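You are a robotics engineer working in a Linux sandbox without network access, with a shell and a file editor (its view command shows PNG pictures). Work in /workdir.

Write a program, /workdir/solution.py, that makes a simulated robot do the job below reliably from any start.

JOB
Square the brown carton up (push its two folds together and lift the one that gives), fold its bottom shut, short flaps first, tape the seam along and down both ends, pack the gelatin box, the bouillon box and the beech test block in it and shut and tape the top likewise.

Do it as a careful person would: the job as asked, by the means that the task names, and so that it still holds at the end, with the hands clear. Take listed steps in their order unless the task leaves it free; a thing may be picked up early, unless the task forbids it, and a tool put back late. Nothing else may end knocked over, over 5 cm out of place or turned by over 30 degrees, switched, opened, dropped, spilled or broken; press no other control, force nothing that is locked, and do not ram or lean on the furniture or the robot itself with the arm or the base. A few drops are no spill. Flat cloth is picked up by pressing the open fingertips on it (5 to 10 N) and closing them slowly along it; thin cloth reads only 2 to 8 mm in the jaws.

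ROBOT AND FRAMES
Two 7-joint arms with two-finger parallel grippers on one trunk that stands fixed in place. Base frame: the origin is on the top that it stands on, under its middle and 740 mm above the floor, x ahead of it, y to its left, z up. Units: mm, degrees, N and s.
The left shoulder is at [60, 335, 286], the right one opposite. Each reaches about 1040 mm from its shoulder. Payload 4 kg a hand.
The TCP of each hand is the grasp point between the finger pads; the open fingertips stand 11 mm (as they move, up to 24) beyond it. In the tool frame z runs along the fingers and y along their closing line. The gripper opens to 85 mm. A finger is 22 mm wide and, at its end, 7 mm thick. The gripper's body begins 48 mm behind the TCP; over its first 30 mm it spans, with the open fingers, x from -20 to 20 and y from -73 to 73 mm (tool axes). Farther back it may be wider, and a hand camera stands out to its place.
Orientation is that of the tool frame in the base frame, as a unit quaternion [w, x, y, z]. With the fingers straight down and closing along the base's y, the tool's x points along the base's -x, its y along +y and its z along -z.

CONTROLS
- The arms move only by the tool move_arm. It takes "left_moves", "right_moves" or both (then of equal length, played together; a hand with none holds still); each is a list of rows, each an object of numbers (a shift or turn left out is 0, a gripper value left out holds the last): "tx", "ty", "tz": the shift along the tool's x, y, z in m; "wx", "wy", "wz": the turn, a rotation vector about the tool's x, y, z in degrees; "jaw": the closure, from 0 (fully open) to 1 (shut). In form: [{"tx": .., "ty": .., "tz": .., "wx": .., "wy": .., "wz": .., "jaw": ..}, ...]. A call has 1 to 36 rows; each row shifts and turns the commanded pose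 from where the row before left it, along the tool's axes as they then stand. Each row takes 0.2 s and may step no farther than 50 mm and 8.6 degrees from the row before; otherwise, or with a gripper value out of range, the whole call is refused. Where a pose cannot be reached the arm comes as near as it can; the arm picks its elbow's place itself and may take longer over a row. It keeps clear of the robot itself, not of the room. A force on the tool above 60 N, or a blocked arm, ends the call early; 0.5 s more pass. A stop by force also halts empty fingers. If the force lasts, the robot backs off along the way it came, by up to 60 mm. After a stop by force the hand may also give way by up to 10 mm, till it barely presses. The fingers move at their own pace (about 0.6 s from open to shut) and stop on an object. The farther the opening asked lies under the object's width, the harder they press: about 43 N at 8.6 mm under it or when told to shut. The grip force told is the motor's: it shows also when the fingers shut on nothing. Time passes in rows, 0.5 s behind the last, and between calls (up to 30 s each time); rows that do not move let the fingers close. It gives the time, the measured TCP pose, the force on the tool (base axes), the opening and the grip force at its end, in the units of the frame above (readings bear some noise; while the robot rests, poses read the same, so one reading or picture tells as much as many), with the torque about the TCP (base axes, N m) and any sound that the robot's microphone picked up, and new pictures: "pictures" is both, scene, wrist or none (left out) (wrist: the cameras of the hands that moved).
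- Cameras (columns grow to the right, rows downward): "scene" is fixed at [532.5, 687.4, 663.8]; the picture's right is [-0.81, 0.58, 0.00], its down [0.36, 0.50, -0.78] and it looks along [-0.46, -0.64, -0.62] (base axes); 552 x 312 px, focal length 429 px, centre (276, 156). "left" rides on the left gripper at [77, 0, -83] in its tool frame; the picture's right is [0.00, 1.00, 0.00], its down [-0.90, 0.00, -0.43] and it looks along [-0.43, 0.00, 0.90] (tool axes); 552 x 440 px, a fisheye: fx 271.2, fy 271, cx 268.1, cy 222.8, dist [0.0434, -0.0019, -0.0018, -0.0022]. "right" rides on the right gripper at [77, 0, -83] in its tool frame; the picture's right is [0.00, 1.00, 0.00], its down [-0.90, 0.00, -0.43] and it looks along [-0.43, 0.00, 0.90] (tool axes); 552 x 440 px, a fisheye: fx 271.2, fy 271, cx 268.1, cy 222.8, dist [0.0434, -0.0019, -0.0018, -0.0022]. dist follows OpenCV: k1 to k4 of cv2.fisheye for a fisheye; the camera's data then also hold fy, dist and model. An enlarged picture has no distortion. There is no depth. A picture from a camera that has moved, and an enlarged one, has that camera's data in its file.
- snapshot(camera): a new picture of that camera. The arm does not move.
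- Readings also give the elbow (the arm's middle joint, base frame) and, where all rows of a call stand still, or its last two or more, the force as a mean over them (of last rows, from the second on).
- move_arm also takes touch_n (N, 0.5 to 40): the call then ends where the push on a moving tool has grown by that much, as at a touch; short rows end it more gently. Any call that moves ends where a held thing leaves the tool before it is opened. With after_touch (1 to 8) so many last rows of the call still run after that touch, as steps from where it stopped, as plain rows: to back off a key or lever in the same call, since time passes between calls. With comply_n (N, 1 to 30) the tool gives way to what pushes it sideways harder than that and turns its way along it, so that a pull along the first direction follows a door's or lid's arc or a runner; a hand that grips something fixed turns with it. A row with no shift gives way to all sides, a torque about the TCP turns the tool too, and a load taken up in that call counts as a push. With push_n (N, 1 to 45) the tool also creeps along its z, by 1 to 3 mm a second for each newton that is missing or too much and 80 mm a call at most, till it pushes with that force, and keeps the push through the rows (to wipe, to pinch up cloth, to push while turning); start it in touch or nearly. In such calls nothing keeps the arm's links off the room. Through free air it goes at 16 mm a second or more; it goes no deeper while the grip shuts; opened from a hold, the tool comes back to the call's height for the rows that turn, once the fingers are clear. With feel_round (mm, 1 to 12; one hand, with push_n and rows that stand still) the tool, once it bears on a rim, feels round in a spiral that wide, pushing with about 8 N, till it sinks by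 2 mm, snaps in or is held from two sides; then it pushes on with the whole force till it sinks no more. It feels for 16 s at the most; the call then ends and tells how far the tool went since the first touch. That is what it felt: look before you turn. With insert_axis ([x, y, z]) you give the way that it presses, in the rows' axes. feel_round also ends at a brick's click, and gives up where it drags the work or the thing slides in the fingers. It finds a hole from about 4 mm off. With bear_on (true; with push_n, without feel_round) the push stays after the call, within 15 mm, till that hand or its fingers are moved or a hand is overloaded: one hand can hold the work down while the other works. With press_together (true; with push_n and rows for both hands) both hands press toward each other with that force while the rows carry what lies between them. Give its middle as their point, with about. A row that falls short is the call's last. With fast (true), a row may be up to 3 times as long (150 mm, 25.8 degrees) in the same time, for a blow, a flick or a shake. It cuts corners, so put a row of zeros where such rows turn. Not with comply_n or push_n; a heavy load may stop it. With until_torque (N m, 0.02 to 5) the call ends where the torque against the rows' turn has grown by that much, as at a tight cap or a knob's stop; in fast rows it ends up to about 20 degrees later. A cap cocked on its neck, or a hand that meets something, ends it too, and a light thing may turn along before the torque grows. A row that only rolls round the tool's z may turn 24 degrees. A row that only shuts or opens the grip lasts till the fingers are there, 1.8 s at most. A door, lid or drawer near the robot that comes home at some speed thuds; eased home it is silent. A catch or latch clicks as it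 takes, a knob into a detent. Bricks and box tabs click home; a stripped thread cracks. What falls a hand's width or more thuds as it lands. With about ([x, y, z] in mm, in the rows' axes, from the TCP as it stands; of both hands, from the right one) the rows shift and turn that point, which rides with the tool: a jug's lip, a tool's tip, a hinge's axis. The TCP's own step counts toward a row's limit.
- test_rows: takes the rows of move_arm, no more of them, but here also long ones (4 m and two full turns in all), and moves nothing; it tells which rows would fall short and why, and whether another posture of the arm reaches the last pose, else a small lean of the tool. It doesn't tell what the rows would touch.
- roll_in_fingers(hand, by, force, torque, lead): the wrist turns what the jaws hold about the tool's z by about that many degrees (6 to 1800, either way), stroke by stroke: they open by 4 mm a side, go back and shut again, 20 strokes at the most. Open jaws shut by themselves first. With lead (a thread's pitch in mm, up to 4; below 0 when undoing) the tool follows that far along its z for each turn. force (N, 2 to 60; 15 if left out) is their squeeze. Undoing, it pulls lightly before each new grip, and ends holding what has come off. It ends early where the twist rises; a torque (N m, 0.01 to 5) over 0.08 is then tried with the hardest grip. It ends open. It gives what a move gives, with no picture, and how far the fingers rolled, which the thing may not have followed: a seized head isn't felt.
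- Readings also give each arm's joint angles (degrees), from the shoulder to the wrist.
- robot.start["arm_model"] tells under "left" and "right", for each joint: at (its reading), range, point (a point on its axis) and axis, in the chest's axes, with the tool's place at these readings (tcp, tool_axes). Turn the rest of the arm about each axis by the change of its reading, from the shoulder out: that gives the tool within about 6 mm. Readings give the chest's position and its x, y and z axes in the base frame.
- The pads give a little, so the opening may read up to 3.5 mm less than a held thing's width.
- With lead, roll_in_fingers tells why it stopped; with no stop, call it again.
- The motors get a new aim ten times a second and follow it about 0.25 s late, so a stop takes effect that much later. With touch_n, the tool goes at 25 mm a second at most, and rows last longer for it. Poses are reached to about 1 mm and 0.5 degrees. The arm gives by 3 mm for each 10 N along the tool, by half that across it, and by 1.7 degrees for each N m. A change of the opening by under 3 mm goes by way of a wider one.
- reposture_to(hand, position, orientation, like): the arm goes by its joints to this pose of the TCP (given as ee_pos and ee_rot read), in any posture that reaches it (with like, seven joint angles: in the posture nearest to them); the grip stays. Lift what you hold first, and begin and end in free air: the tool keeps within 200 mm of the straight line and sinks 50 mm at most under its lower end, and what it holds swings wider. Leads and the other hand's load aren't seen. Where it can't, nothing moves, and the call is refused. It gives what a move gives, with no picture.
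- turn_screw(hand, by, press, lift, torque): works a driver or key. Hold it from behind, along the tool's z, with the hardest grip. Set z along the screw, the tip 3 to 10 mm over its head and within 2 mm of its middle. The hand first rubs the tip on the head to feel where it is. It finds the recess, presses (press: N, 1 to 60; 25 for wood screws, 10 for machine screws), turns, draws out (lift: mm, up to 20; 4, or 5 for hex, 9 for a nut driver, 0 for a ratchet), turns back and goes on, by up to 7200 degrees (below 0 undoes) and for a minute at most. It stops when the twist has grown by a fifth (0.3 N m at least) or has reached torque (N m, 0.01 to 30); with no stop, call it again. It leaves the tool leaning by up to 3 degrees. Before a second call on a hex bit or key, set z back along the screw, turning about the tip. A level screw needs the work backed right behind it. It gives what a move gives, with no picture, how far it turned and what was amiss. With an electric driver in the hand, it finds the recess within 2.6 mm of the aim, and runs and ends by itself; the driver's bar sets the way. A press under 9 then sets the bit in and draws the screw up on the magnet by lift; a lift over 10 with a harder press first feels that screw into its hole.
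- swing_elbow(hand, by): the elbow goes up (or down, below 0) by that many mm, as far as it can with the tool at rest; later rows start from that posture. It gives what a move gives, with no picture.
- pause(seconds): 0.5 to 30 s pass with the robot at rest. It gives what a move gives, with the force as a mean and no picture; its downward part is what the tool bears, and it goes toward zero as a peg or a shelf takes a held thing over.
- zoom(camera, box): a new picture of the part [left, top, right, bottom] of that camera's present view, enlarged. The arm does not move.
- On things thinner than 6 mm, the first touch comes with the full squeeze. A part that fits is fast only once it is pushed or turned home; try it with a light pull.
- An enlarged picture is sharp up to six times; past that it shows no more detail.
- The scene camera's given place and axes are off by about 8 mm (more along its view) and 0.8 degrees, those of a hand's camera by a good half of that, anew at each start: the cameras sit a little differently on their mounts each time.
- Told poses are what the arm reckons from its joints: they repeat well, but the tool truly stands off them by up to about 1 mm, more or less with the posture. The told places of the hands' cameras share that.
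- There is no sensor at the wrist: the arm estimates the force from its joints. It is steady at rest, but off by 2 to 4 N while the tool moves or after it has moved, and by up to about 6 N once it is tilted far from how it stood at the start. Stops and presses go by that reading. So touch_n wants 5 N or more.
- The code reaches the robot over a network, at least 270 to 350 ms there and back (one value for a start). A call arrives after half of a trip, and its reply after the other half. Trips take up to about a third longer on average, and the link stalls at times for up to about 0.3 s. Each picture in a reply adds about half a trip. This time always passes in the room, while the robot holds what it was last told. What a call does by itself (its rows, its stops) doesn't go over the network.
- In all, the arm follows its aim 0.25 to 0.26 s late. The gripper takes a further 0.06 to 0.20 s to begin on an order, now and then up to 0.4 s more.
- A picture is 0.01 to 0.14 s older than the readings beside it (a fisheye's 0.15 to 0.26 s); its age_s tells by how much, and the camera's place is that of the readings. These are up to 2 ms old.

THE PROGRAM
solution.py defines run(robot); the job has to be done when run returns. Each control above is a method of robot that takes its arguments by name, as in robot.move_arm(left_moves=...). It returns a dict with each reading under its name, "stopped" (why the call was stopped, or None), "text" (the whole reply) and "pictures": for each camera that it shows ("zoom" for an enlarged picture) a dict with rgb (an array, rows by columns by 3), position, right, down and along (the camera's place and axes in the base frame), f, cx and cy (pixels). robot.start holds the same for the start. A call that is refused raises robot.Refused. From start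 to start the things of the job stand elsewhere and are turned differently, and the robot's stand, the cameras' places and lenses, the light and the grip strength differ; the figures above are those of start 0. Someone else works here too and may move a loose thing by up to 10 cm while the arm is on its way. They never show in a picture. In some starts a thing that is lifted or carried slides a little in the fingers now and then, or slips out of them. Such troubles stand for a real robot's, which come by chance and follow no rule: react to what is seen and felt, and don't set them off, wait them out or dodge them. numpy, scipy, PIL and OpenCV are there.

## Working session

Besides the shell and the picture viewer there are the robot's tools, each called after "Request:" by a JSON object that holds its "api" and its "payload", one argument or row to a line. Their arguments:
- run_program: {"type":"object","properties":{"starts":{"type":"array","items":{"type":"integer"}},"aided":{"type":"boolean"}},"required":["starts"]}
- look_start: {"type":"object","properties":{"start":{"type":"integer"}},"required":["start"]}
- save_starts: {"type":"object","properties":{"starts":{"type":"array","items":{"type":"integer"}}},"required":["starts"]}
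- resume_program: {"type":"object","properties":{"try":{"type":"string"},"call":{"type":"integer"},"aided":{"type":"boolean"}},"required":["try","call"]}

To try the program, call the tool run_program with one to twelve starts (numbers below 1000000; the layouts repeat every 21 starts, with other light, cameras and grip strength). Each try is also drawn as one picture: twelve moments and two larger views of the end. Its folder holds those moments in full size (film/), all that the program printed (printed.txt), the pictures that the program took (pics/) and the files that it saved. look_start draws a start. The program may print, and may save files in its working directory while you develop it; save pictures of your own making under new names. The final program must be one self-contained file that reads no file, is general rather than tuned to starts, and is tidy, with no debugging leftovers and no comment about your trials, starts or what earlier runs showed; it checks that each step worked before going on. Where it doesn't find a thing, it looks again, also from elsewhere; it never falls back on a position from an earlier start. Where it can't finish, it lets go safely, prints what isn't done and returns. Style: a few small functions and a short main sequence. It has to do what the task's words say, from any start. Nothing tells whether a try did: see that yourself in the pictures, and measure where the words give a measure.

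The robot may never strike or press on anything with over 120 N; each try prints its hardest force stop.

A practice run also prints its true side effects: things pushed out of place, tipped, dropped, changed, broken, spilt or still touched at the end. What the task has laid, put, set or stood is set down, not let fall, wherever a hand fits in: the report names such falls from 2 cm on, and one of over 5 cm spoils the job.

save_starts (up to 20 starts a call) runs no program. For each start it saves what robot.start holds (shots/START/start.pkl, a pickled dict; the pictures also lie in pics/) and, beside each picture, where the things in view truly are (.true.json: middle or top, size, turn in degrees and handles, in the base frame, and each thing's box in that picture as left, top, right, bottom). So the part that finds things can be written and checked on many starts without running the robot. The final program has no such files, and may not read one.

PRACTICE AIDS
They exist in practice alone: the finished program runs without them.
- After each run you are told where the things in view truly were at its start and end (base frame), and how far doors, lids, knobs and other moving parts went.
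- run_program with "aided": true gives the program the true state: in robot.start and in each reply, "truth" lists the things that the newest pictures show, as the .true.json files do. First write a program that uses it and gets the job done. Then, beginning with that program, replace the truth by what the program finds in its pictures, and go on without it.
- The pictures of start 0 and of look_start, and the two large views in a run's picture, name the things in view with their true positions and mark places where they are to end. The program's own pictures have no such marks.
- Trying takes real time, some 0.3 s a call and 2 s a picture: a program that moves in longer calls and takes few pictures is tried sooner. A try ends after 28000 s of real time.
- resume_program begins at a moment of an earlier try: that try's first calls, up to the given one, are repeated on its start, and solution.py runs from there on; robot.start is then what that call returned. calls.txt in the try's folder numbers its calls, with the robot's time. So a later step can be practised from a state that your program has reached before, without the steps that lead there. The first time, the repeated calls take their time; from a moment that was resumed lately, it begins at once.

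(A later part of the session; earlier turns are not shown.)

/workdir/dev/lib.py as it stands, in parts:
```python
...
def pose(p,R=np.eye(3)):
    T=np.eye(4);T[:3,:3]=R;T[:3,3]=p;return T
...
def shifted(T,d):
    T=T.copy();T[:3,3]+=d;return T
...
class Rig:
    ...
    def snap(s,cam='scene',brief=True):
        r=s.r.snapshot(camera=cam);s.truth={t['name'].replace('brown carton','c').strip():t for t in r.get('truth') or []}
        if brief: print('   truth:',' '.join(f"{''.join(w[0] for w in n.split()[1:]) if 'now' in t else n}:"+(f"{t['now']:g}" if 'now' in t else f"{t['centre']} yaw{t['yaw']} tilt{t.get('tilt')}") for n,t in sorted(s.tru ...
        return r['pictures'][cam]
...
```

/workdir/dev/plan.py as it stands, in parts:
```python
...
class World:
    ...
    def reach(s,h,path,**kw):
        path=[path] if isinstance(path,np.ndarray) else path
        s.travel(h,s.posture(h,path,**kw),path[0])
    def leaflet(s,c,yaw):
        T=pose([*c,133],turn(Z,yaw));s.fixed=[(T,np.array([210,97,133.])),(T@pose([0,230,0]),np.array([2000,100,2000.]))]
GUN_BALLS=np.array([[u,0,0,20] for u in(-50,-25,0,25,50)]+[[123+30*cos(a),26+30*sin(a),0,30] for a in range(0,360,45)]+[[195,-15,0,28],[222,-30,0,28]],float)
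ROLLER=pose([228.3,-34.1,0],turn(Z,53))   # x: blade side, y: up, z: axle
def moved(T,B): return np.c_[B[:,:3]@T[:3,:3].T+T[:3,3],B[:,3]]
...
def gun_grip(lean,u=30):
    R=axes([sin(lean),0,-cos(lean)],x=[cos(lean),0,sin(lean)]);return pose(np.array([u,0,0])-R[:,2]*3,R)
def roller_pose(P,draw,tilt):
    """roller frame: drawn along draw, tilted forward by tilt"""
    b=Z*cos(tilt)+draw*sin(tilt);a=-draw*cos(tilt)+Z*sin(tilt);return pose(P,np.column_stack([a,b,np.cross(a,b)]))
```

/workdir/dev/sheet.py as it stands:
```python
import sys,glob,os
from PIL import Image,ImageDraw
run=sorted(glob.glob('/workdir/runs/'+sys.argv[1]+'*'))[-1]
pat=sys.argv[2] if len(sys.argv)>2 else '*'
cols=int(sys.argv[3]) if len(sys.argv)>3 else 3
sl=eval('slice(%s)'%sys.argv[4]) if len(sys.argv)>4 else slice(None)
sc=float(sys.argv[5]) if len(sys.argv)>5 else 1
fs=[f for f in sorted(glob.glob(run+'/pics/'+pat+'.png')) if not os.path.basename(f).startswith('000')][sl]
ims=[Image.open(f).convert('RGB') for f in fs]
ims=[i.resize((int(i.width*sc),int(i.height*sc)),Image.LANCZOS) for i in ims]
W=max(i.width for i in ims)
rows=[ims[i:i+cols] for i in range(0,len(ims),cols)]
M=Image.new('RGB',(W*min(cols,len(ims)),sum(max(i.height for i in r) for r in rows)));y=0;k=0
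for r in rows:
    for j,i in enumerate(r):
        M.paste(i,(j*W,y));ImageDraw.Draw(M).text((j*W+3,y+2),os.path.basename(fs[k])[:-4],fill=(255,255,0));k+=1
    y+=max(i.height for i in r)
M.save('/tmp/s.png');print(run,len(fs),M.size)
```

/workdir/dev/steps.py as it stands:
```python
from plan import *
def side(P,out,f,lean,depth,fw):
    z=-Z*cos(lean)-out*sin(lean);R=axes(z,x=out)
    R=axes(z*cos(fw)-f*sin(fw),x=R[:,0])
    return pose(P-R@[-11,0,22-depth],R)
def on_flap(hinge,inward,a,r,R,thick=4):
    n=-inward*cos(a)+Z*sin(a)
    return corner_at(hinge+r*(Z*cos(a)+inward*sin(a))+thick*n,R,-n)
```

Request:
{"api": "resume_program", "payload": {
  "try": "027_start0",
  "call": 95,
  "aided": true
}}

```text
start 0: the program ran to its end; ended at 330 s after 46 calls; force stops 0; side effects: loan carton back bottom is still touched; loan carton front bottom is still touched; loan tape gun is still touched; picture: runs/029_start0/film.png
truly, at the start (base frame, mm): brown carton middle [142.0, 80.0, 2.0], turned 90.0 degrees; gelatin box middle [57.0, -193.0, 15.0], turned -5.0 degrees; brown carton inside top [187.0, 80.0, 79.0], turned 90.0 degrees; bouillon box middle [163.0, -244.0, 16.0], turned 6.0 degrees; beech test block middle [262.0, -197.0, 18.0], turned 138.0 degrees; brown carton front bottom flap middle [231.0, 80.0, 2.0], turned to 0.0 degrees (shut 90.0, open 0.0); brown carton back bottom flap middle [231.0, 230.0, 11.0], turned to 0.0 degrees (shut 90.0, open 0.0); brown carton left bottom flap middle [227.0, 45.0, 8.0], turned to 0.0 degrees (shut 90.0, open 0.0); brown carton right bottom flap middle [227.0, 265.0, 4.0], turned to -0.0 degrees (shut 90.0, open 0.0)
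truly, at the end (base frame, mm): brown carton middle [227.0, -149.0, 126.0], turned 0.0 degrees; brown carton inside top [226.0, -72.0, 171.0], turned 0.0 degrees; beech test block middle [262.0, -197.0, 18.0], turned 138.0 degrees; brown carton right bottom flap middle [303.0, -70.0, 173.0], turned to 90.2 degrees (shut 90.0, open 0.0); brown carton back bottom flap middle [233.0, -33.0, 180.0], turned to 85.7 degrees (shut 90.0, open 0.0); brown carton right wall middle [341.0, -72.0, 126.0], turned to 87.4 degrees (shut 90.0, open 0.0); red tape gun middle [249.0, 501.0, 128.0], turned -170.0 degrees; brown carton front bottom flap middle [226.0, -111.0, 180.0], turned to 86.1 degrees (shut 90.0, open 0.0); brown carton back wall middle [233.0, 5.0, 126.0], turned to 92.6 degrees (shut 90.0, open 0.0); brown carton left bottom flap middle [156.0, -74.0, 173.0], turned to 90.4 degrees (shut 90.0, open 0.0); brown carton right top flap middle [341.0, -72.0, 42.0], turned to -0.0 degrees (shut 90.0, open 0.0); brown carton back top flap middle [232.0, 4.0, 38.0], turned to 1.3 degrees (shut 90.0, open 0.0); brown carton left wall middle [118.0, -72.0, 127.0], turned to 87.4 degrees (shut 90.0, open 0.0)
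truly, parts that move: brown carton front bottom flap turns from 90 (shut) to 0 (open) degrees: 0 at the start, -0.2 to 88.5 on the way, 86.1 at the end; brown carton back bottom flap turns from 90 (shut) to 0 (open) degrees: 0 at the start, 0 to 87.4 on the way, 85.7 at the end; brown carton left bottom flap turns from 90 (shut) to 0 (open) degrees: 0 at the start, 0 to 164.1 on the way, 90.4 at the end; brown carton right bottom flap turns from 90 (shut) to 0 (open) degrees: -0 at the start, -0 to 163.8 on the way, 90.2 at the end; brown carton left wall turns from 90 (shut) to 0 (open) degrees: 87.4 at the start, 87.4 to 87.5 on the way, 87.4 at the end; brown carton right wall turns from 90 (shut) to 0 (open) degrees: 87.4 at the start, 87.4 to 87.5 on the way, 87.4 at the end; brown carton back wall turns from 90 (shut) to 0 (open) degrees: 92.6 at the start, 92.5 to 92.6 on the way, 92.6 at the end; brown carton left top flap turns from 90 (shut) to 0 (open) degrees: 0 at the start, 0 to 0 on the way, 0 at the end
9 113]
posture left (array([-45.4, -15.9, -75.3, 123.9, 139.8, -56.2,  81.1]), 21, 86)
travel 1 hops 3s t=277 l p=[222.4  42.9 245.3] err=[-0.6  0.5 -0.2],0.3 F=[ 0.5 -1.2  0.7] w=42.8 q=[-44 -15 -75 124 141 -55  79]
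go t=280 l p=[223.2 -13.8 229.6] err=[0.2 2.4 1.2],0.3 F=[-1.6  5.5  5.2] w=42.8 q=[-61 -20 -96 120 134 -54  79]
go t=280 r p=[ 232.9 -129.9  229.9] err=[-0.1 -2.1  1.5],0.2 F=[ 1.9 -6.   3.6] w=43.2 q=[-50 -19 -58 132 139 -62 104]
   truth: c:[227.0, -149.0, 126.0] yaw0.0 tilt90 bbf:47.6 fbf:47.6 lbf:90.4 rbf:90.3 btf:0.9 ftf:0.8 ltf:0 rtf:-0 bw:92.6 lw:87.4 rw:87.4
go t=284 l p=[223.8 -48.8 205.4] err=[0.8 0.4 2.2],0.1 F=[0.8 3.4 7.6] w=42.8 q=[ -68  -26 -103  118  127  -54   82]
go t=284 r p=[233.2 -94.9 204.6] err=[ 0.2 -0.1  1.4],0.2 F=[ 1.8 -1.3  2.1] w=43.2 q=[-59 -16 -77 133 135 -54 100]
   truth: c:[227.0, -149.0, 126.0] yaw0.0 tilt90 bbf:87.4 fbf:88.5 lbf:90.4 rbf:90.2 btf:1 ftf:0.8 ltf:0 rtf:-0 bw:92.6 lw:87.4 rw:87.4
   truth: c:[227.0, -149.0, 127.0] yaw0.0 tilt90 bbf:45.2 fbf:45.7 lbf:90.4 rbf:90.2 btf:1.1 ftf:1.4 ltf:0 rtf:-0 bw:92.6 lw:87.4 rw:87.4
   truth: c:[227.0, -149.0, 127.0] yaw0.0 tilt90 bbf:45.2 fbf:45.7 lbf:90.4 rbf:90.2 btf:1.1 ltf:0 rtf:-0 bw:92.6 lw:87.4 rw:87.4
posture left (array([ -14.4,   41.8,   33.3,  118.1,    4.8,   62.9, -145.8]), 24, 132)
travel 4 hops 15s t=304 l p=[155.  529.9 111.2] err=[-0.2  0.1  0.1],0.2 F=[-2.   0.1 -0.3] w=55.8 q=[ -14   42   34  118    5   63 -145]
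grip t=308 l p=[154.7 529.3  31.5] err=[-0.5 -0.5  0.4],0.2 F=[-0.4  0.  -1. ] w=22.1 q=[ -16   53   30  118    0   52 -145]
posture right (array([ -0.9,  42.2, -59.7,  83.3,   6.6,  93.5, -58.4]), 23, 158)
hop off [ -0.9  42.2 -59.7  83.3   6.6  93.5 -58.4] [  0.6  40.5 -55.7  83.3   4.4  93.2 -55.7]
travel 3 hops 12s t=324 r p=[302.5 -71.8 272.8] err=[-0.1  0.2  0.1],0.2 F=[ 1.2  2.5 -1.7] w=63.9 q=[  1  40 -56  83   4  93 -56]
go t=327 r p=[302.6 -71.3 216.2] err=[0.  0.7 3.5],0.3 F=[ 3.5 -0.1  8.5] w=64.3 q=[  1  45 -54  88   8  85 -55]
   truth: c:[227.0, -149.0, 126.0] yaw0.0 tilt90 bbf:68.4 fbf:69.2 lbf:90.4 rbf:90.2 btf:1.2 rtf:-0 bw:92.6 lw:87.4 rw:87.4
go t=329 r p=[302.3 -71.3 201.9] err=[-0.3  0.7  4.2],0.3 F=[ 1.9  0.3 11.1] w=65.3 q=[  1  46 -54  90   8  83 -55]
   truth: c:[227.0, -149.0, 126.0] yaw0.0 tilt90 bbf:85.6 fbf:86 lbf:90.4 rbf:90.2 btf:1.3 rtf:-0 bw:92.6 lw:87.4 rw:87.4
   truth: c:[227.0, -149.0, 126.0] yaw0.0 tilt90 bbf:85.7 fbf:86 lbf:90.4 rbf:90.2 btf:1.3 rtf:-0 bw:92.6 lw:87.4 rw:87.4
166.77374529838562
```

```bash
cd /workdir; tail -1 runs/029*/calls.txt; cat > solution.py <<'E'
import sys,os
sys.path.insert(0,'/workdir/dev')
from steps import *
def run(robot):
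    g=Rig(robot,'029');t0=time.time();W=World(g);W.leaflet([-250,160],90)
    W.fixed.append((pose([0,1260,0]),np.array([2000,500,2000.])))
    C=np.array([229.5,-72,0.]);Ht=180;d=X
    W.loose['c']=(pose(C+90*Z),np.array([115,80,90.]))
    H=gun_grip(45);W.load['left']=moved(inv(H),GUN_BALLS)
    t=lambda s,z,tilt:roller_pose(C+s*d+(Ht+z)*Z,d,tilt)@inv(ROLLER)@H
    g.go(right=shifted(g.aim['right'],-4*Z),step=2)
    W.reach('left',[t(-150,-55,-22),t(-126,-55,-22),t(-126,12,-22),t(0,12,-22),t(126,12,20),t(126,-78,20),t(126,-78,-10)],other=False)
    def look():
        g.snap('right');print(g.last['left_ft_torque'],g.truth.get('red tape gun'),(g.at('left')@inv(H)@[89.2,18.4,0,1]))
    look()
    g.go(left=t(-132,-55,-22),step=3)
    g.go(left=t(-120,-55,-22),step=3);look();g.snap('left')
    g.go(left=t(-120,-25,-22),step=4)
    g.go(left=t(-120,3,-22),step=4);g.snap('left')
    g.go(left=[t(-117,9,-22),t(-110,12,-22),t(-80,12,-22)],step=3);look()
    g.go(left=t(-10,12,-22),step=5);look();g.snap('left');g.snap('scene')
    print(time.time()-t0)
E
python3 dev/dry.py 029:141 | cut -c1-170 | grep -v -e truth -e None
```

```text
141 329.8 s snapshot
go t=330 r p=[302.3 -71.3 197.9] err=[-0.3  0.7  4.2],0.3 F=[ 1.9  0.3 11.1] w=65.3 q=[  1  46 -53  90   8  83 -55] 
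posture left (array([  35.1,   -9. ,  -22.7,  129.4,  -62.5,   40.4, -111.4]), 13, 29)
travel 5 hops 20s t=350 l p=[ 98.4 -69.9 327.4] err=[0. 0. 0.],0.0 F=[-0.2  0.7 -4.7] w=22.1 q=[  35   -9  -23  129  -62   40 -111] 
go t=352 l p=[116.4 -69.9 327.4] err=[-0. -0.  0.],0.0 F=[-0.2  0.7 -4.7] w=22.1 q=[  34   -7  -21  128  -62   42 -109] 
go t=354 l p=[128.4 -69.9 327.4] err=[-0. -0.  0.],0.0 F=[-0.2  0.7 -4.7] w=22.1 q=[  33   -6  -19  128  -61   43 -108] 
go t=356 l p=[128.4 -69.9 357.4] err=[ 0. -0. -0.],0.0 F=[-0.2  0.7 -4.7] w=22.1 q=[  32   -9  -19  123  -57   48 -115] 
go t=358 l p=[128.4 -69.9 385.4] err=[ 0. -0. -0.],0.0 F=[-0.2  0.7 -4.7] w=22.1 q=[  32  -11  -19  119  -53   52 -120] 
go t=362 l p=[168.4 -69.9 394.4] err=[ 0. -0.  0.],0.0 F=[-0.2  0.7 -4.7] w=22.1 q=[  30   -7  -15  115  -52   56 -117] 
go t=366 l p=[238.4 -69.9 394.4] err=[ 0. -0.  0.],0.0 F=[-0.2  0.7 -4.7] w=22.1 q=[  26    0  -11  109  -50   61 -112] 
0.6448001861572266
```

Request:
{"api": "resume_program", "payload": {
  "try": "029_start0",
  "call": 141,
  "aided": true
}}

```text
start 0: the program ran to its end; ended at 366 s after 20 calls; force stops 0; side effects: loan carton back bottom is still touched; loan carton front bottom is still touched; loan tape gun is still touched; picture: runs/030_start0/film.png
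truly, at the start (base frame, mm): brown carton middle [142.0, 80.0, 2.0], turned 90.0 degrees; gelatin box middle [57.0, -193.0, 15.0], turned -5.0 degrees; brown carton inside top [187.0, 80.0, 79.0], turned 90.0 degrees; bouillon box middle [163.0, -244.0, 16.0], turned 6.0 degrees; beech test block middle [262.0, -197.0, 18.0], turned 138.0 degrees; brown carton front bottom flap middle [231.0, 80.0, 2.0], turned to 0.0 degrees (shut 90.0, open 0.0); brown carton back bottom flap middle [231.0, 230.0, 11.0], turned to 0.0 degrees (shut 90.0, open 0.0); brown carton left bottom flap middle [227.0, 45.0, 8.0], turned to 0.0 degrees (shut 90.0, open 0.0); brown carton right bottom flap middle [227.0, 265.0, 4.0], turned to -0.0 degrees (shut 90.0, open 0.0)
truly, at the end (base frame, mm): brown carton middle [227.0, -149.0, 126.0], turned 0.0 degrees; gelatin box middle [57.0, -193.0, 15.0], turned -5.0 degrees; brown carton inside top [226.0, -72.0, 171.0], turned 0.0 degrees; beech test block middle [262.0, -197.0, 18.0], turned 138.0 degrees; brown carton right bottom flap middle [303.0, -70.0, 173.0], turned to 90.2 degrees (shut 90.0, open 0.0); brown carton right wall middle [342.0, -71.0, 126.0], turned to 87.4 degrees (shut 90.0, open 0.0); brown carton back bottom flap middle [233.0, -33.0, 177.0], turned to 90.3 degrees (shut 90.0, open 0.0); brown carton front bottom flap middle [227.0, -110.0, 177.0], turned to 90.3 degrees (shut 90.0, open 0.0); red tape gun middle [205.0, -72.0, 340.0], turned -180.0 degrees; brown carton back wall middle [233.0, 5.0, 126.0], turned to 92.6 degrees (shut 90.0, open 0.0); brown carton left bottom flap middle [156.0, -74.0, 173.0], turned to 90.4 degrees (shut 90.0, open 0.0); brown carton right top flap middle [342.0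, -72.0, 41.0], turned to -0.0 degrees (shut 90.0, open 0.0); brown carton back top flap middle [233.0, 4.0, 38.0], turned to 1.4 degrees (shut 90.0, open 0.0); brown carton left wall middle [118.0, -72.0, 126.0], turned to 87.4 degrees (shut 90.0, open 0.0)
truly, parts that move: brown carton front bottom flap turns from 90 (shut) to 0 (open) degrees: 0 at the start, -0.2 to 90.3 on the way, 90.3 at the end; brown carton back bottom flap turns from 90 (shut) to 0 (open) degrees: 0 at the start, 0 to 90.3 on the way, 90.3 at the end; brown carton left bottom flap turns from 90 (shut) to 0 (open) degrees: 0 at the start, 0 to 164.1 on the way, 90.4 at the end; brown carton right bottom flap turns from 90 (shut) to 0 (open) degrees: -0 at the start, -0 to 163.8 on the way, 90.2 at the end; brown carton left wall turns from 90 (shut) to 0 (open) degrees: 87.4 at the start, 87.4 to 87.5 on the way, 87.4 at the end; brown carton right wall turns from 90 (shut) to 0 (open) degrees: 87.4 at the start, 87.4 to 87.5 on the way, 87.4 at the end; brown carton back wall turns from 90 (shut) to 0 (open) degrees: 92.6 at the start, 92.5 to 92.6 on the way, 92.6 at the end; brown carton left top flap turns from 90 (shut) to 0 (open) degrees: 0 at the start, 0 to 0 on the way, 0 at the end
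': [307.0, 125.0, 58.0], 'yaw': -180.0, 'tilt': 90, 'foot_top_z': [109.0, 438.0], 'handles': [[107.0, -72.0, 359.0]]} [ 64.3 -72.2 273.1   1. ]
go t=349 l p=[116.7 -70.1 327.2] err=[ 0.3 -0.2 -0.2],0.2 F=[-0.8  1.  -3.3] w=22.1 q=[  32   -8  -22  128  -62   42 -109]
go t=350 l p=[126.1 -69.4 326.7] err=[-2.3  0.5 -0.7],1.2 F=[-4.7  0.2 -2.6] w=22.1 q=[  32   -6  -20  128  -62   44 -107]
   truth: c:[227.0, -149.0, 127.0] yaw0.0 tilt90 bbf:90.3 fbf:90.3 lbf:90.4 rbf:90.2 btf:1.3 rtf:-0 bw:92.6 lw:87.4 rw:87.4
[-0.14, 0.43, -0.12] {'name': 'red tape gun', 'centre': [92.0, -72.0, 273.0], 'size': [307.0, 125.0, 58.0], 'yaw': -180.0, 'tilt': 90, 'foot_top_z': [108.0, 437.0], 'handles': [[135.0, -72.0, 358.0]]} [ 91.4 -71.3 272.9   1. ]
   truth: c:[227.0, -149.0, 127.0] yaw0.0 tilt90 bbf:90.3 fbf:90.3 lbf:90.4 rbf:90.2 btf:1.3 ltf:0 rtf:-0 bw:92.6 lw:87.4 rw:87.4
go t=354 l p=[127.  -69.9 357. ] err=[-1.4 -0.  -0.4],0.8 F=[-3.1 -0.1 -3.8] w=22.1 q=[  31   -9  -20  123  -57   49 -115]
go t=356 l p=[128.3 -69.6 385.1] err=[-0.1  0.3 -0.3],0.3 F=[-0.6  0.2 -3.1] w=22.1 q=[  30  -11  -20  119  -54   53 -120]
   truth: c:[227.0, -149.0, 126.0] yaw0.0 tilt90 bbf:90.3 fbf:90.3 lbf:90.4 rbf:90.2 btf:1.4 ltf:0 rtf:-0 bw:92.6 lw:87.4 rw:87.4
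go t=360 l p=[167.9 -69.3 394.6] err=[-0.5  0.6  0.2],0.5 F=[-1.7 -0.9  5.3] w=22.1 q=[  28   -7  -17  115  -52   57 -117] heard: rip
   truth: c:[227.0, -149.0, 126.0] yaw0.0 tilt90 bbf:90.3 fbf:90.3 lbf:90.4 rbf:90.2 btf:1.4 ltf:0 rtf:-0 bw:92.6 lw:87.4 rw:87.4
[0.22, 0.25, -0.01] {'name': 'red tape gun', 'centre': [135.0, -72.0, 340.0], 'size': [307.0, 125.0, 58.0], 'yaw': -180.0, 'tilt': 90, 'foot_top_z': [176.0, 505.0], 'handles': [[176.0, -72.0, 426.0]]} [133.8 -71.5 340.4   1. ]
go t=365 l p=[238.3 -69.4 394.4] err=[-0.1  0.5 -0. ],0.6 F=[-2.1  0.4  4.5] w=22.1 q=[  24    0  -13  108  -50   61 -112] heard: rip, rip
   truth: c:[227.0, -149.0, 126.0] yaw0.0 tilt90 bbf:90.3 fbf:90.3 lbf:90.4 rbf:90.2 btf:1.4 ltf:0 rtf:-0 bw:92.6 lw:87.4 rw:87.4
[0.04, 0.16, 0.01] {'name': 'red tape gun', 'centre': [205.0, -72.0, 340.0], 'size': [307.0, 125.0, 58.0], 'yaw': -180.0, 'tilt': 90, 'foot_top_z': [176.0, 505.0], 'handles': [[247.0, -72.0, 426.0]]} [204.1 -71.6 340.3   1. ]
   truth: c:[227.0, -149.0, 126.0] yaw0.0 tilt90 bbf:90.3 fbf:90.3 lbf:90.4 rbf:90.2 btf:1.4 rtf:-0 bw:92.6 lw:87.4 rw:87.4
   truth: c:[227.0, -149.0, 126.0] yaw0.0 tilt90 bbf:90.3 fbf:90.3 lbf:90.4 rbf:90.2 btf:1.4 rtf:-0 bw:92.6 lw:87.4 rw:87.4
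101.34622478485107
```

```bash
cd /workdir; python3 dev/sheet.py 030 '*' 3 '-6,None' 0.9; tail -n 16 runs/030*/calls.txt | tr '\n' ';'; sed -n 6,8p runs/030*/printed.txt | cut -c1-200; grep -n "t=352" runs/030*/printed.txt | cut -c1-200
```

```text
/workdir/runs/030_start0 6 (1488, 792)
146 343.4 s reposture_to;147 346.1 s reposture_to;148 346.5 s snapshot;149 348.7 s move_arm;150 350.3 s move_arm;151 350.6 s snapshot;152 351.1 s snapshot;153 353.7 s move_arm;154 356.0 s move_arm;155 356.3 s snapshot;156 360.5 s move_arm;157 360.9 s snapshot;158 364.7 s move_arm;159 365.1 s snapshot;160 365.6 s snapshot;161 366.1 s snapshot;[-0.02, 0.06, -0.14] {'name': 'red tape gun', 'centre': [65.0, -73.0, 273.0], 'size': [307.0, 125.0, 58.0], 'yaw': -180.0, 'tilt': 90, 'foot_top_z': [109.0, 438.0], 'handles': [[107.0, -72.0, 359.0]]}
go t=349 l p=[116.7 -70.1 327.2] err=[ 0.3 -0.2 -0.2],0.2 F=[-0.8  1.  -3.3] w=22.1 q=[  32   -8  -22  128  -62   42 -109]
go t=350 l p=[126.1 -69.4 326.7] err=[-2.3  0.5 -0.7],1.2 F=[-4.7  0.2 -2.6] w=22.1 q=[  32   -6  -20  128  -62   44 -107]
```

View /tmp/s.png

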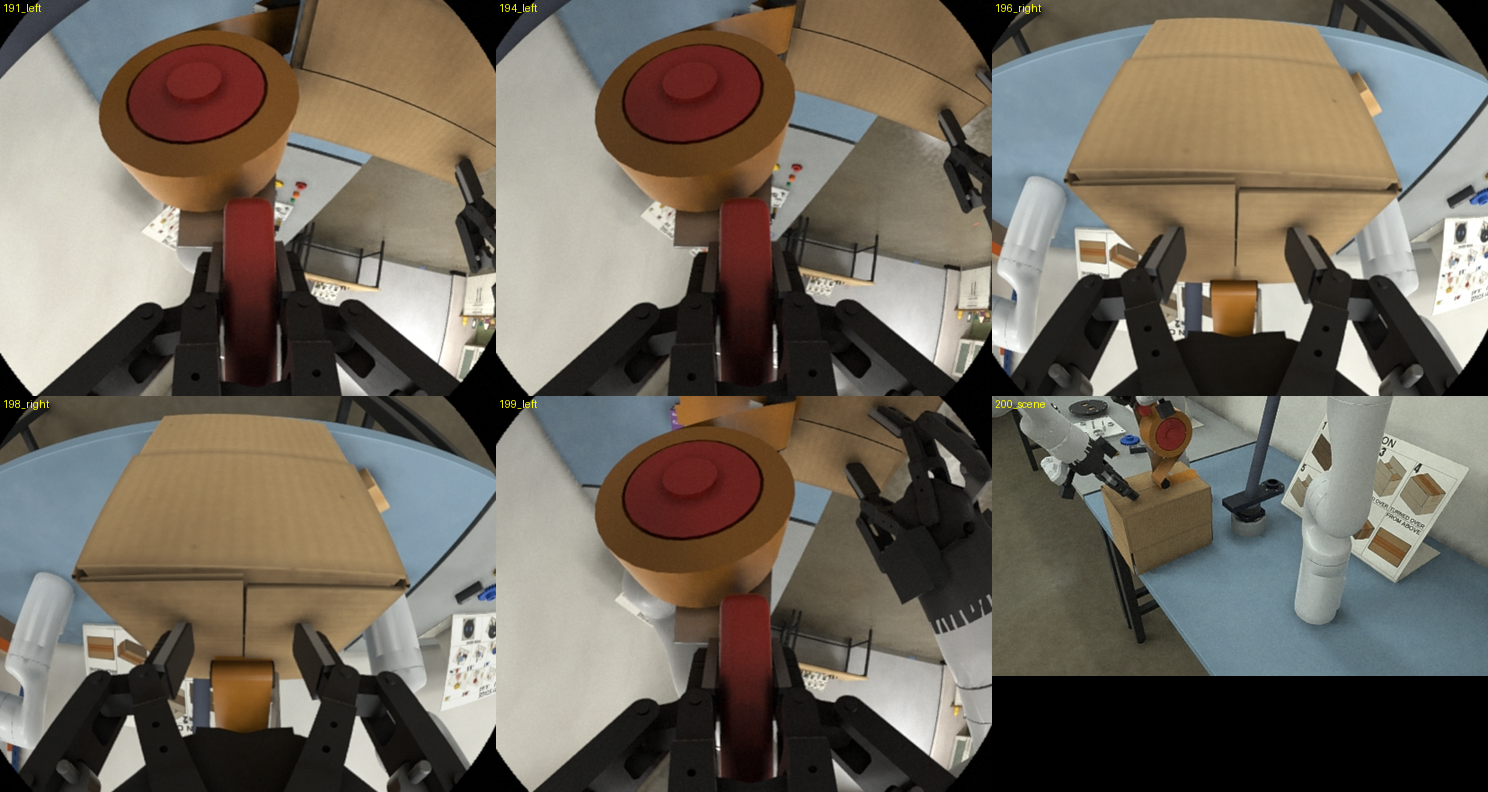

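```bash
cd /workdir && ls && ls dev runs && cat dev/lib.py
```

```text
dev
pics
runs
shots
solution.py
start0
dev:
__pycache__
dry.py
hand.png
lib.py
plan.py
sheet.py
steps.py
topview.py

runs:
002_start1
003_start12
004_start12
005_start12
006_start0
007_start0
008_start16
009_start12
010_start2
011_start2
012_start2
013_start2
014_start2
015_start2
016_start2
017_start2
018_start2
019_start12
020_start12
021_start12
022_start12
023_start2
024_start0
025_start0
026_start0
027_start0
028_start0
029_start0
030_start0
import numpy as np, cv2, time, pickle
from scipy.spatial.transform import Rotation as Rot, Slerp
np.set_printoptions(precision=1, suppress=True, linewidth=170)
X,Y,Z=np.eye(3)
def unit(v):
    v=np.asarray(v,float); return v/np.linalg.norm(v)
def turn(axis,deg): return Rot.from_rotvec(unit(axis)*np.radians(deg)).as_matrix()
def pose(p,R=np.eye(3)):
    T=np.eye(4);T[:3,:3]=R;T[:3,3]=p;return T
def axes(z,y=None,x=None):
    z=unit(z)
    if y is None: y=np.cross(z,x)
    x=unit(np.cross(y,z)); return np.column_stack([x,np.cross(z,x),z])
def shifted(T,d):
    T=T.copy();T[:3,3]+=d;return T
def about(T,point,axis,deg):
    R=turn(axis,deg);point=np.asarray(point,float);return pose(point-R@point,R)@T
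def quat(R):
    q=Rot.from_matrix(R).as_quat();return [float(q[3]),*map(float,q[:3])]
def unquat(q): return Rot.from_quat([*q[1:],q[0]]).as_matrix()
def heading(d): return np.array([np.cos(np.radians(d)),np.sin(np.radians(d)),0])
inv=np.linalg.inv
class Kin:
    def __init__(s,m,chest):
        s.at=np.array(m['at']);s.rng=np.array(m['range']);s.pt=np.array(m['point'])+chest
        s.ax=np.array([unit(a) for a in m['axis']]);s.T0=pose(np.array(m['tcp'])+chest,Rot.from_matrix(np.array(m['tool_axes']).T).as_matrix())
        s.K=np.array([np.cross(np.eye(3),a) for a in s.ax]);s.K2=s.K@s.K
    def fk(s,q):
        d=np.radians(np.asarray(q)-s.at)[:,None,None];Rs=np.eye(3)+np.sin(d)*s.K+(1-np.cos(d))*s.K2
        R=np.eye(3);t=np.zeros(3);P=np.empty((7,3));A=np.empty((7,3))
        for i in range(7):
            P[i]=R@s.pt[i]+t;A[i]=R@s.ax[i]
            R=R@Rs[i];t=P[i]-R@s.pt[i]
        return pose(t,R)@s.T0,P,A
    def ik(s,T,q,n=60):
        q=np.array(q,float)
        for _ in range(n):
            F,P,A=s.fk(q)
            e=np.r_[T[:3,3]-F[:3,3],200*Rot.from_matrix(T[:3,:3]@F[:3,:3].T).as_rotvec()]
            ne=np.linalg.norm(e)
            if ne<0.3: break
            J=np.vstack([np.cross(A,F[:3,3]-P).T,200*A.T])
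            e*=min(1,120/ne)
            free=np.ones(7)
            for k in range(2):
                Jf=J*free
                dq=np.degrees(Jf.T@np.linalg.solve(Jf@Jf.T+100*np.eye(6),e))
                bad=(q+dq<s.rng[:,0])|(q+dq>s.rng[:,1])
                if not bad.any(): break
                if k==0: q=np.where(bad,np.clip(q+dq,s.rng[:,0],s.rng[:,1]),q);free=1.0*~bad
            q=np.clip(q+dq,s.rng[:,0],s.rng[:,1])
        return q,ne
def project(cam,P):
    d=np.asarray(P,float)-np.array(cam['position']);x=d@cam['right'];y=d@cam['down'];z=d@cam['along']
    if cam.get('model')=='fisheye':
        r=np.hypot(x,y)+1e-9;t=np.arctan2(r,z);k=cam['dist']
        s=t*(1+k[0]*t**2+k[1]*t**4+k[2]*t**6+k[3]*t**8)/r
    else: s=1/np.maximum(z,1e-6)
    return np.stack([cam['cx']+cam['f']*x*s,cam['cy']+cam.get('fy',cam['f'])*y*s],-1)
def ray(cam,uv):
    uv=np.asarray(uv,float);x=(uv[...,0]-cam['cx'])/cam['f'];y=(uv[...,1]-cam['cy'])/cam.get('fy',cam['f'])
    z=np.ones_like(x)
    if cam.get('model')=='fisheye':
        r=np.hypot(x,y)+1e-9;t=r.copy();k=cam['dist']
        for _ in range(10): t=r/(1+k[0]*t**2+k[1]*t**4+k[2]*t**6+k[3]*t**8)
        x,y,z=x*np.sin(t)/r,y*np.sin(t)/r,np.cos(t)
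    d=x[...,None]*np.array(cam['right'])+y[...,None]*np.array(cam['down'])+z[...,None]*np.array(cam['along'])
    return d/np.linalg.norm(d,axis=-1,keepdims=True)
def on_level(cam,uv,z):
    d=ray(cam,uv);p=np.array(cam['position']);return p+d*((z-p[2])/d[...,2])[...,None]
def between(A,B,u):
    w=Rot.from_matrix(A[:3,:3].T@B[:3,:3]).as_rotvec()
    return pose(A[:3,3]+(B[:3,3]-A[:3,3])*u,A[:3,:3]@Rot.from_rotvec(w*u).as_matrix())
def gap(A,B): return np.linalg.norm(A[:3,3]-B[:3,3]),np.degrees(Rot.from_matrix(A[:3,:3].T@B[:3,:3]).magnitude())
class Rig:
    def __init__(s,robot,prev=None):
        s.log=[];s.r=robot;s.last=robot.start
        d=pickle.load(open('/workdir/shots/0/start.pkl','rb'))
        s.kin={h:Kin(d['arm_model'][h],np.array(d['chest position'])) for h in('left','right')}
        if 'left_ee_pos' not in s.last: s.last=robot.pause(seconds=0.5)
        s.aim={h:s.at(h) for h in('left','right')}
        if prev:
            import glob
            s.log=[a for a in pickle.load(open(glob.glob(f'/workdir/runs/{prev}*/aims.pkl')[0],'rb')) if a[0]['clock']<=s.last['clock']+0.01]
            s.aim=dict(s.log[-1][1])
    def note(s):
        s.log.append(({k:v for k,v in s.last.items() if k not in('pictures','truth')},dict(s.aim)))
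        if s.r.__class__.__name__!='Dry': pickle.dump(s.log,open('aims.pkl','wb'))
    def at(s,h): return pose(s.last[h+'_ee_pos'],unquat(s.last[h+'_ee_rot']))
    def q(s,h): return np.array(s.last[h+'_joint angles'])
    def force(s,h): return np.array(s.last[h+'_ft_force'])
    def show(s,tag='',hands=('left','right')):
        r=s.last
        extra=[l for l in r['text'].split('\n') if not l.startswith(('left_','right_','chest','clock','pictures')) and 'joints allow' not in l]
        for h in hands:
            print(f"{tag} t={r['clock']:.0f} {h[0]} p={np.array(r[h+'_ee_pos'])} err={s.at(h)[:3,3]-s.aim[h][:3,3]},{gap(s.at(h),s.aim[h])[1]:.1f} F={s.force(h)} w={r[h+'_grip_width']} q={s.q(h).round().astype(int)}",*extra)
    def rows(s,paths,step=40,deg=8,jaw=None):
        cur={h:s.aim[h] for h in paths};out={h:[] for h in paths};ends={h:[] for h in paths}
        n=max(len(p) for p in paths.values())
        for i in range(n):
            tg={h:p[min(i,len(p)-1)] for h,p in paths.items()}
            k=max(1,*[int(np.ceil(max(gap(cur[h],tg[h])[0]/step,gap(cur[h],tg[h])[1]/deg)-1e-6)) for h in paths])
            for h in paths:
                prev=cur[h]
                for j in range(k):
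                    T=between(cur[h],tg[h],(j+1)/k);D=inv(prev)@T;prev=T
                    v=np.r_[D[:3,3]/1000,np.degrees(Rot.from_matrix(D[:3,:3]).as_rotvec())]
                    row=dict(zip(('tx','ty','tz','wx','wy','wz'),map(float,v)))
                    if jaw and h in jaw: row['jaw']=float(jaw[h])
                    out[h].append(row);ends[h].append(T)
                cur[h]=tg[h]
        return out,ends
    def go(s,left=None,right=None,step=40,deg=8,jaw=None,tag='go',**kw):
        paths={h:([p] if isinstance(p,np.ndarray) else list(p)) for h,p in(('left',left),('right',right)) if p is not None}
        if jaw is not None and not isinstance(jaw,dict): jaw={h:jaw for h in paths}
        rows,ends=s.rows(paths,step,deg,jaw);n=len(next(iter(rows.values())))
        for i in range(0,n,36):
            s.last=s.r.move_arm(**{h+'_moves':rows[h][i:i+36] for h in paths},**kw)
            for h in paths: s.aim[h]=ends[h][min(i+35,n-1)]
            if s.last['stopped'] or 'out of reach' in s.last['text']: break
        if tag: s.show(tag,paths)
        if s.last['stopped'] or 'out of reach' in s.last['text']:
            for h in paths: s.aim[h]=s.at(h)
        s.note()
        return s.last
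    def test(s,left=None,right=None):
        paths={h:([p] if isinstance(p,np.ndarray) else list(p)) for h,p in(('left',left),('right',right)) if p is not None}
        rows,_=s.rows(paths,1000,170)
        return s.r.test_rows(**{h+'_moves':rows[h] for h in paths})
    def grip(s,h,jaw,tag='grip'):
        s.last=s.r.move_arm(**{h+'_moves':[{'jaw':float(jaw)}]});s.note();s.show(tag,[h]);return s.last
    def jump(s,h,T,like=None,tag='jump'):
        kw={} if like is None else {'like':[float(a) for a in like]}
        s.last=s.r.reposture_to(hand=h,position=[float(a) for a in T[:3,3]],orientation=quat(T[:3,:3]),**kw)
        s.aim[h]=T.copy()
        s.note()
        if tag: s.show(tag,[h])
    def wait(s,t=0.5,tag='wait'):
        s.last=s.r.pause(seconds=t)
        if tag: s.show(tag)
    def snap(s,cam='scene',brief=True):
        r=s.r.snapshot(camera=cam);s.truth={t['name'].replace('brown carton','c').strip():t for t in r.get('truth') or []}
        if brief: print('   truth:',' '.join(f"{''.join(w[0] for w in n.split()[1:]) if 'now' in t else n}:"+(f"{t['now']:g}" if 'now' in t else f"{t['centre']} yaw{t['yaw']} tilt{t.get('tilt')}") for n,t in sorted(s.truth.items(),key=lambda a:a[0].split()[::-1]) if n.startswith('c') and 'inside' not in n and 'leaflet' not in n))
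        return r['pictures'][cam]
    def zoom(s,cam,pic,P,half):
        u,v=project(pic,P);H,W=pic['rgb'].shape[:2];hv=half*H/W
        u=np.clip(u,half,W-half);v=np.clip(v,hv,H-hv)
        return s.r.zoom(camera=cam,box=[int(u-half),int(v-hv),int(u+half),int(v+hv)])['pictures']['zoom']
CAM=pose([77,0,-83],np.column_stack([[0,1,0],[-0.9026,0,-0.4305],[-0.4305,0,0.9026]]))
def view(eye,target,up):
    """tool pose that puts the hand camera at eye looking at target, picture-up toward up"""
    R=axes(np.array(target,float)-eye,y=-np.array(up,float))
    return pose(eye,R)@inv(CAM)
def follow(kin,q,path,step=40,deg=10):
    qs=[];prev=path[0]
    for T in path:
        d,a=gap(prev,T);k=max(1,int(np.ceil(max(d/step,a/deg))))
        for j in range(k):
            q,e=kin.ik(between(prev,T,(j+1)/k),q,60 if not qs else 10)
            if e>1: return None
            qs.append(q)
        prev=T
    return np.array(qs)
def posture(g,h,path,n=40,seed=0,verbose=False):
    kin=g.kin[h];rs=np.random.RandomState(seed);best=None
    q0=g.q(h)
    for i in range(n):
        q=q0 if i==0 else rs.uniform(kin.rng[:,0],kin.rng[:,1])*0.8
        qs=follow(kin,q,path)
        if qs is None: continue
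        m=np.minimum(qs-kin.rng[:,0],kin.rng[:,1]-qs).min(0)
        el=min(kin.fk(a)[1][3,2] for a in qs[::3])
        sc=np.minimum(m,25).sum()+min(el,550)*0.15-np.abs(qs[0]-q0).max()*0.1
        if best is None or sc>best[0]: best=(sc,qs[0],m,el)
    print('posture',h,best)
    return best[1]
def save(g,name='state'):
    if not g.r.__class__.__name__=='Dry': pickle.dump({k:v for k,v in g.last.items() if k!='pictures'},open(name+'.pkl','wb'))
TIPS=np.array([[a,b,23.7] for a in(11,-11) for b in(5,-5)])
def corner_at(P,R,d):
    c=TIPS@R.T;return pose(P-c[np.argmax(c@d)],R)
def lowest(T): return (TIPS@T[:3,:3].T+T[:3,3])[:,2].min()
def rad(a): return np.radians(a)
def sin(a): return np.sin(np.radians(a))
def cos(a): return np.cos(np.radians(a))
```

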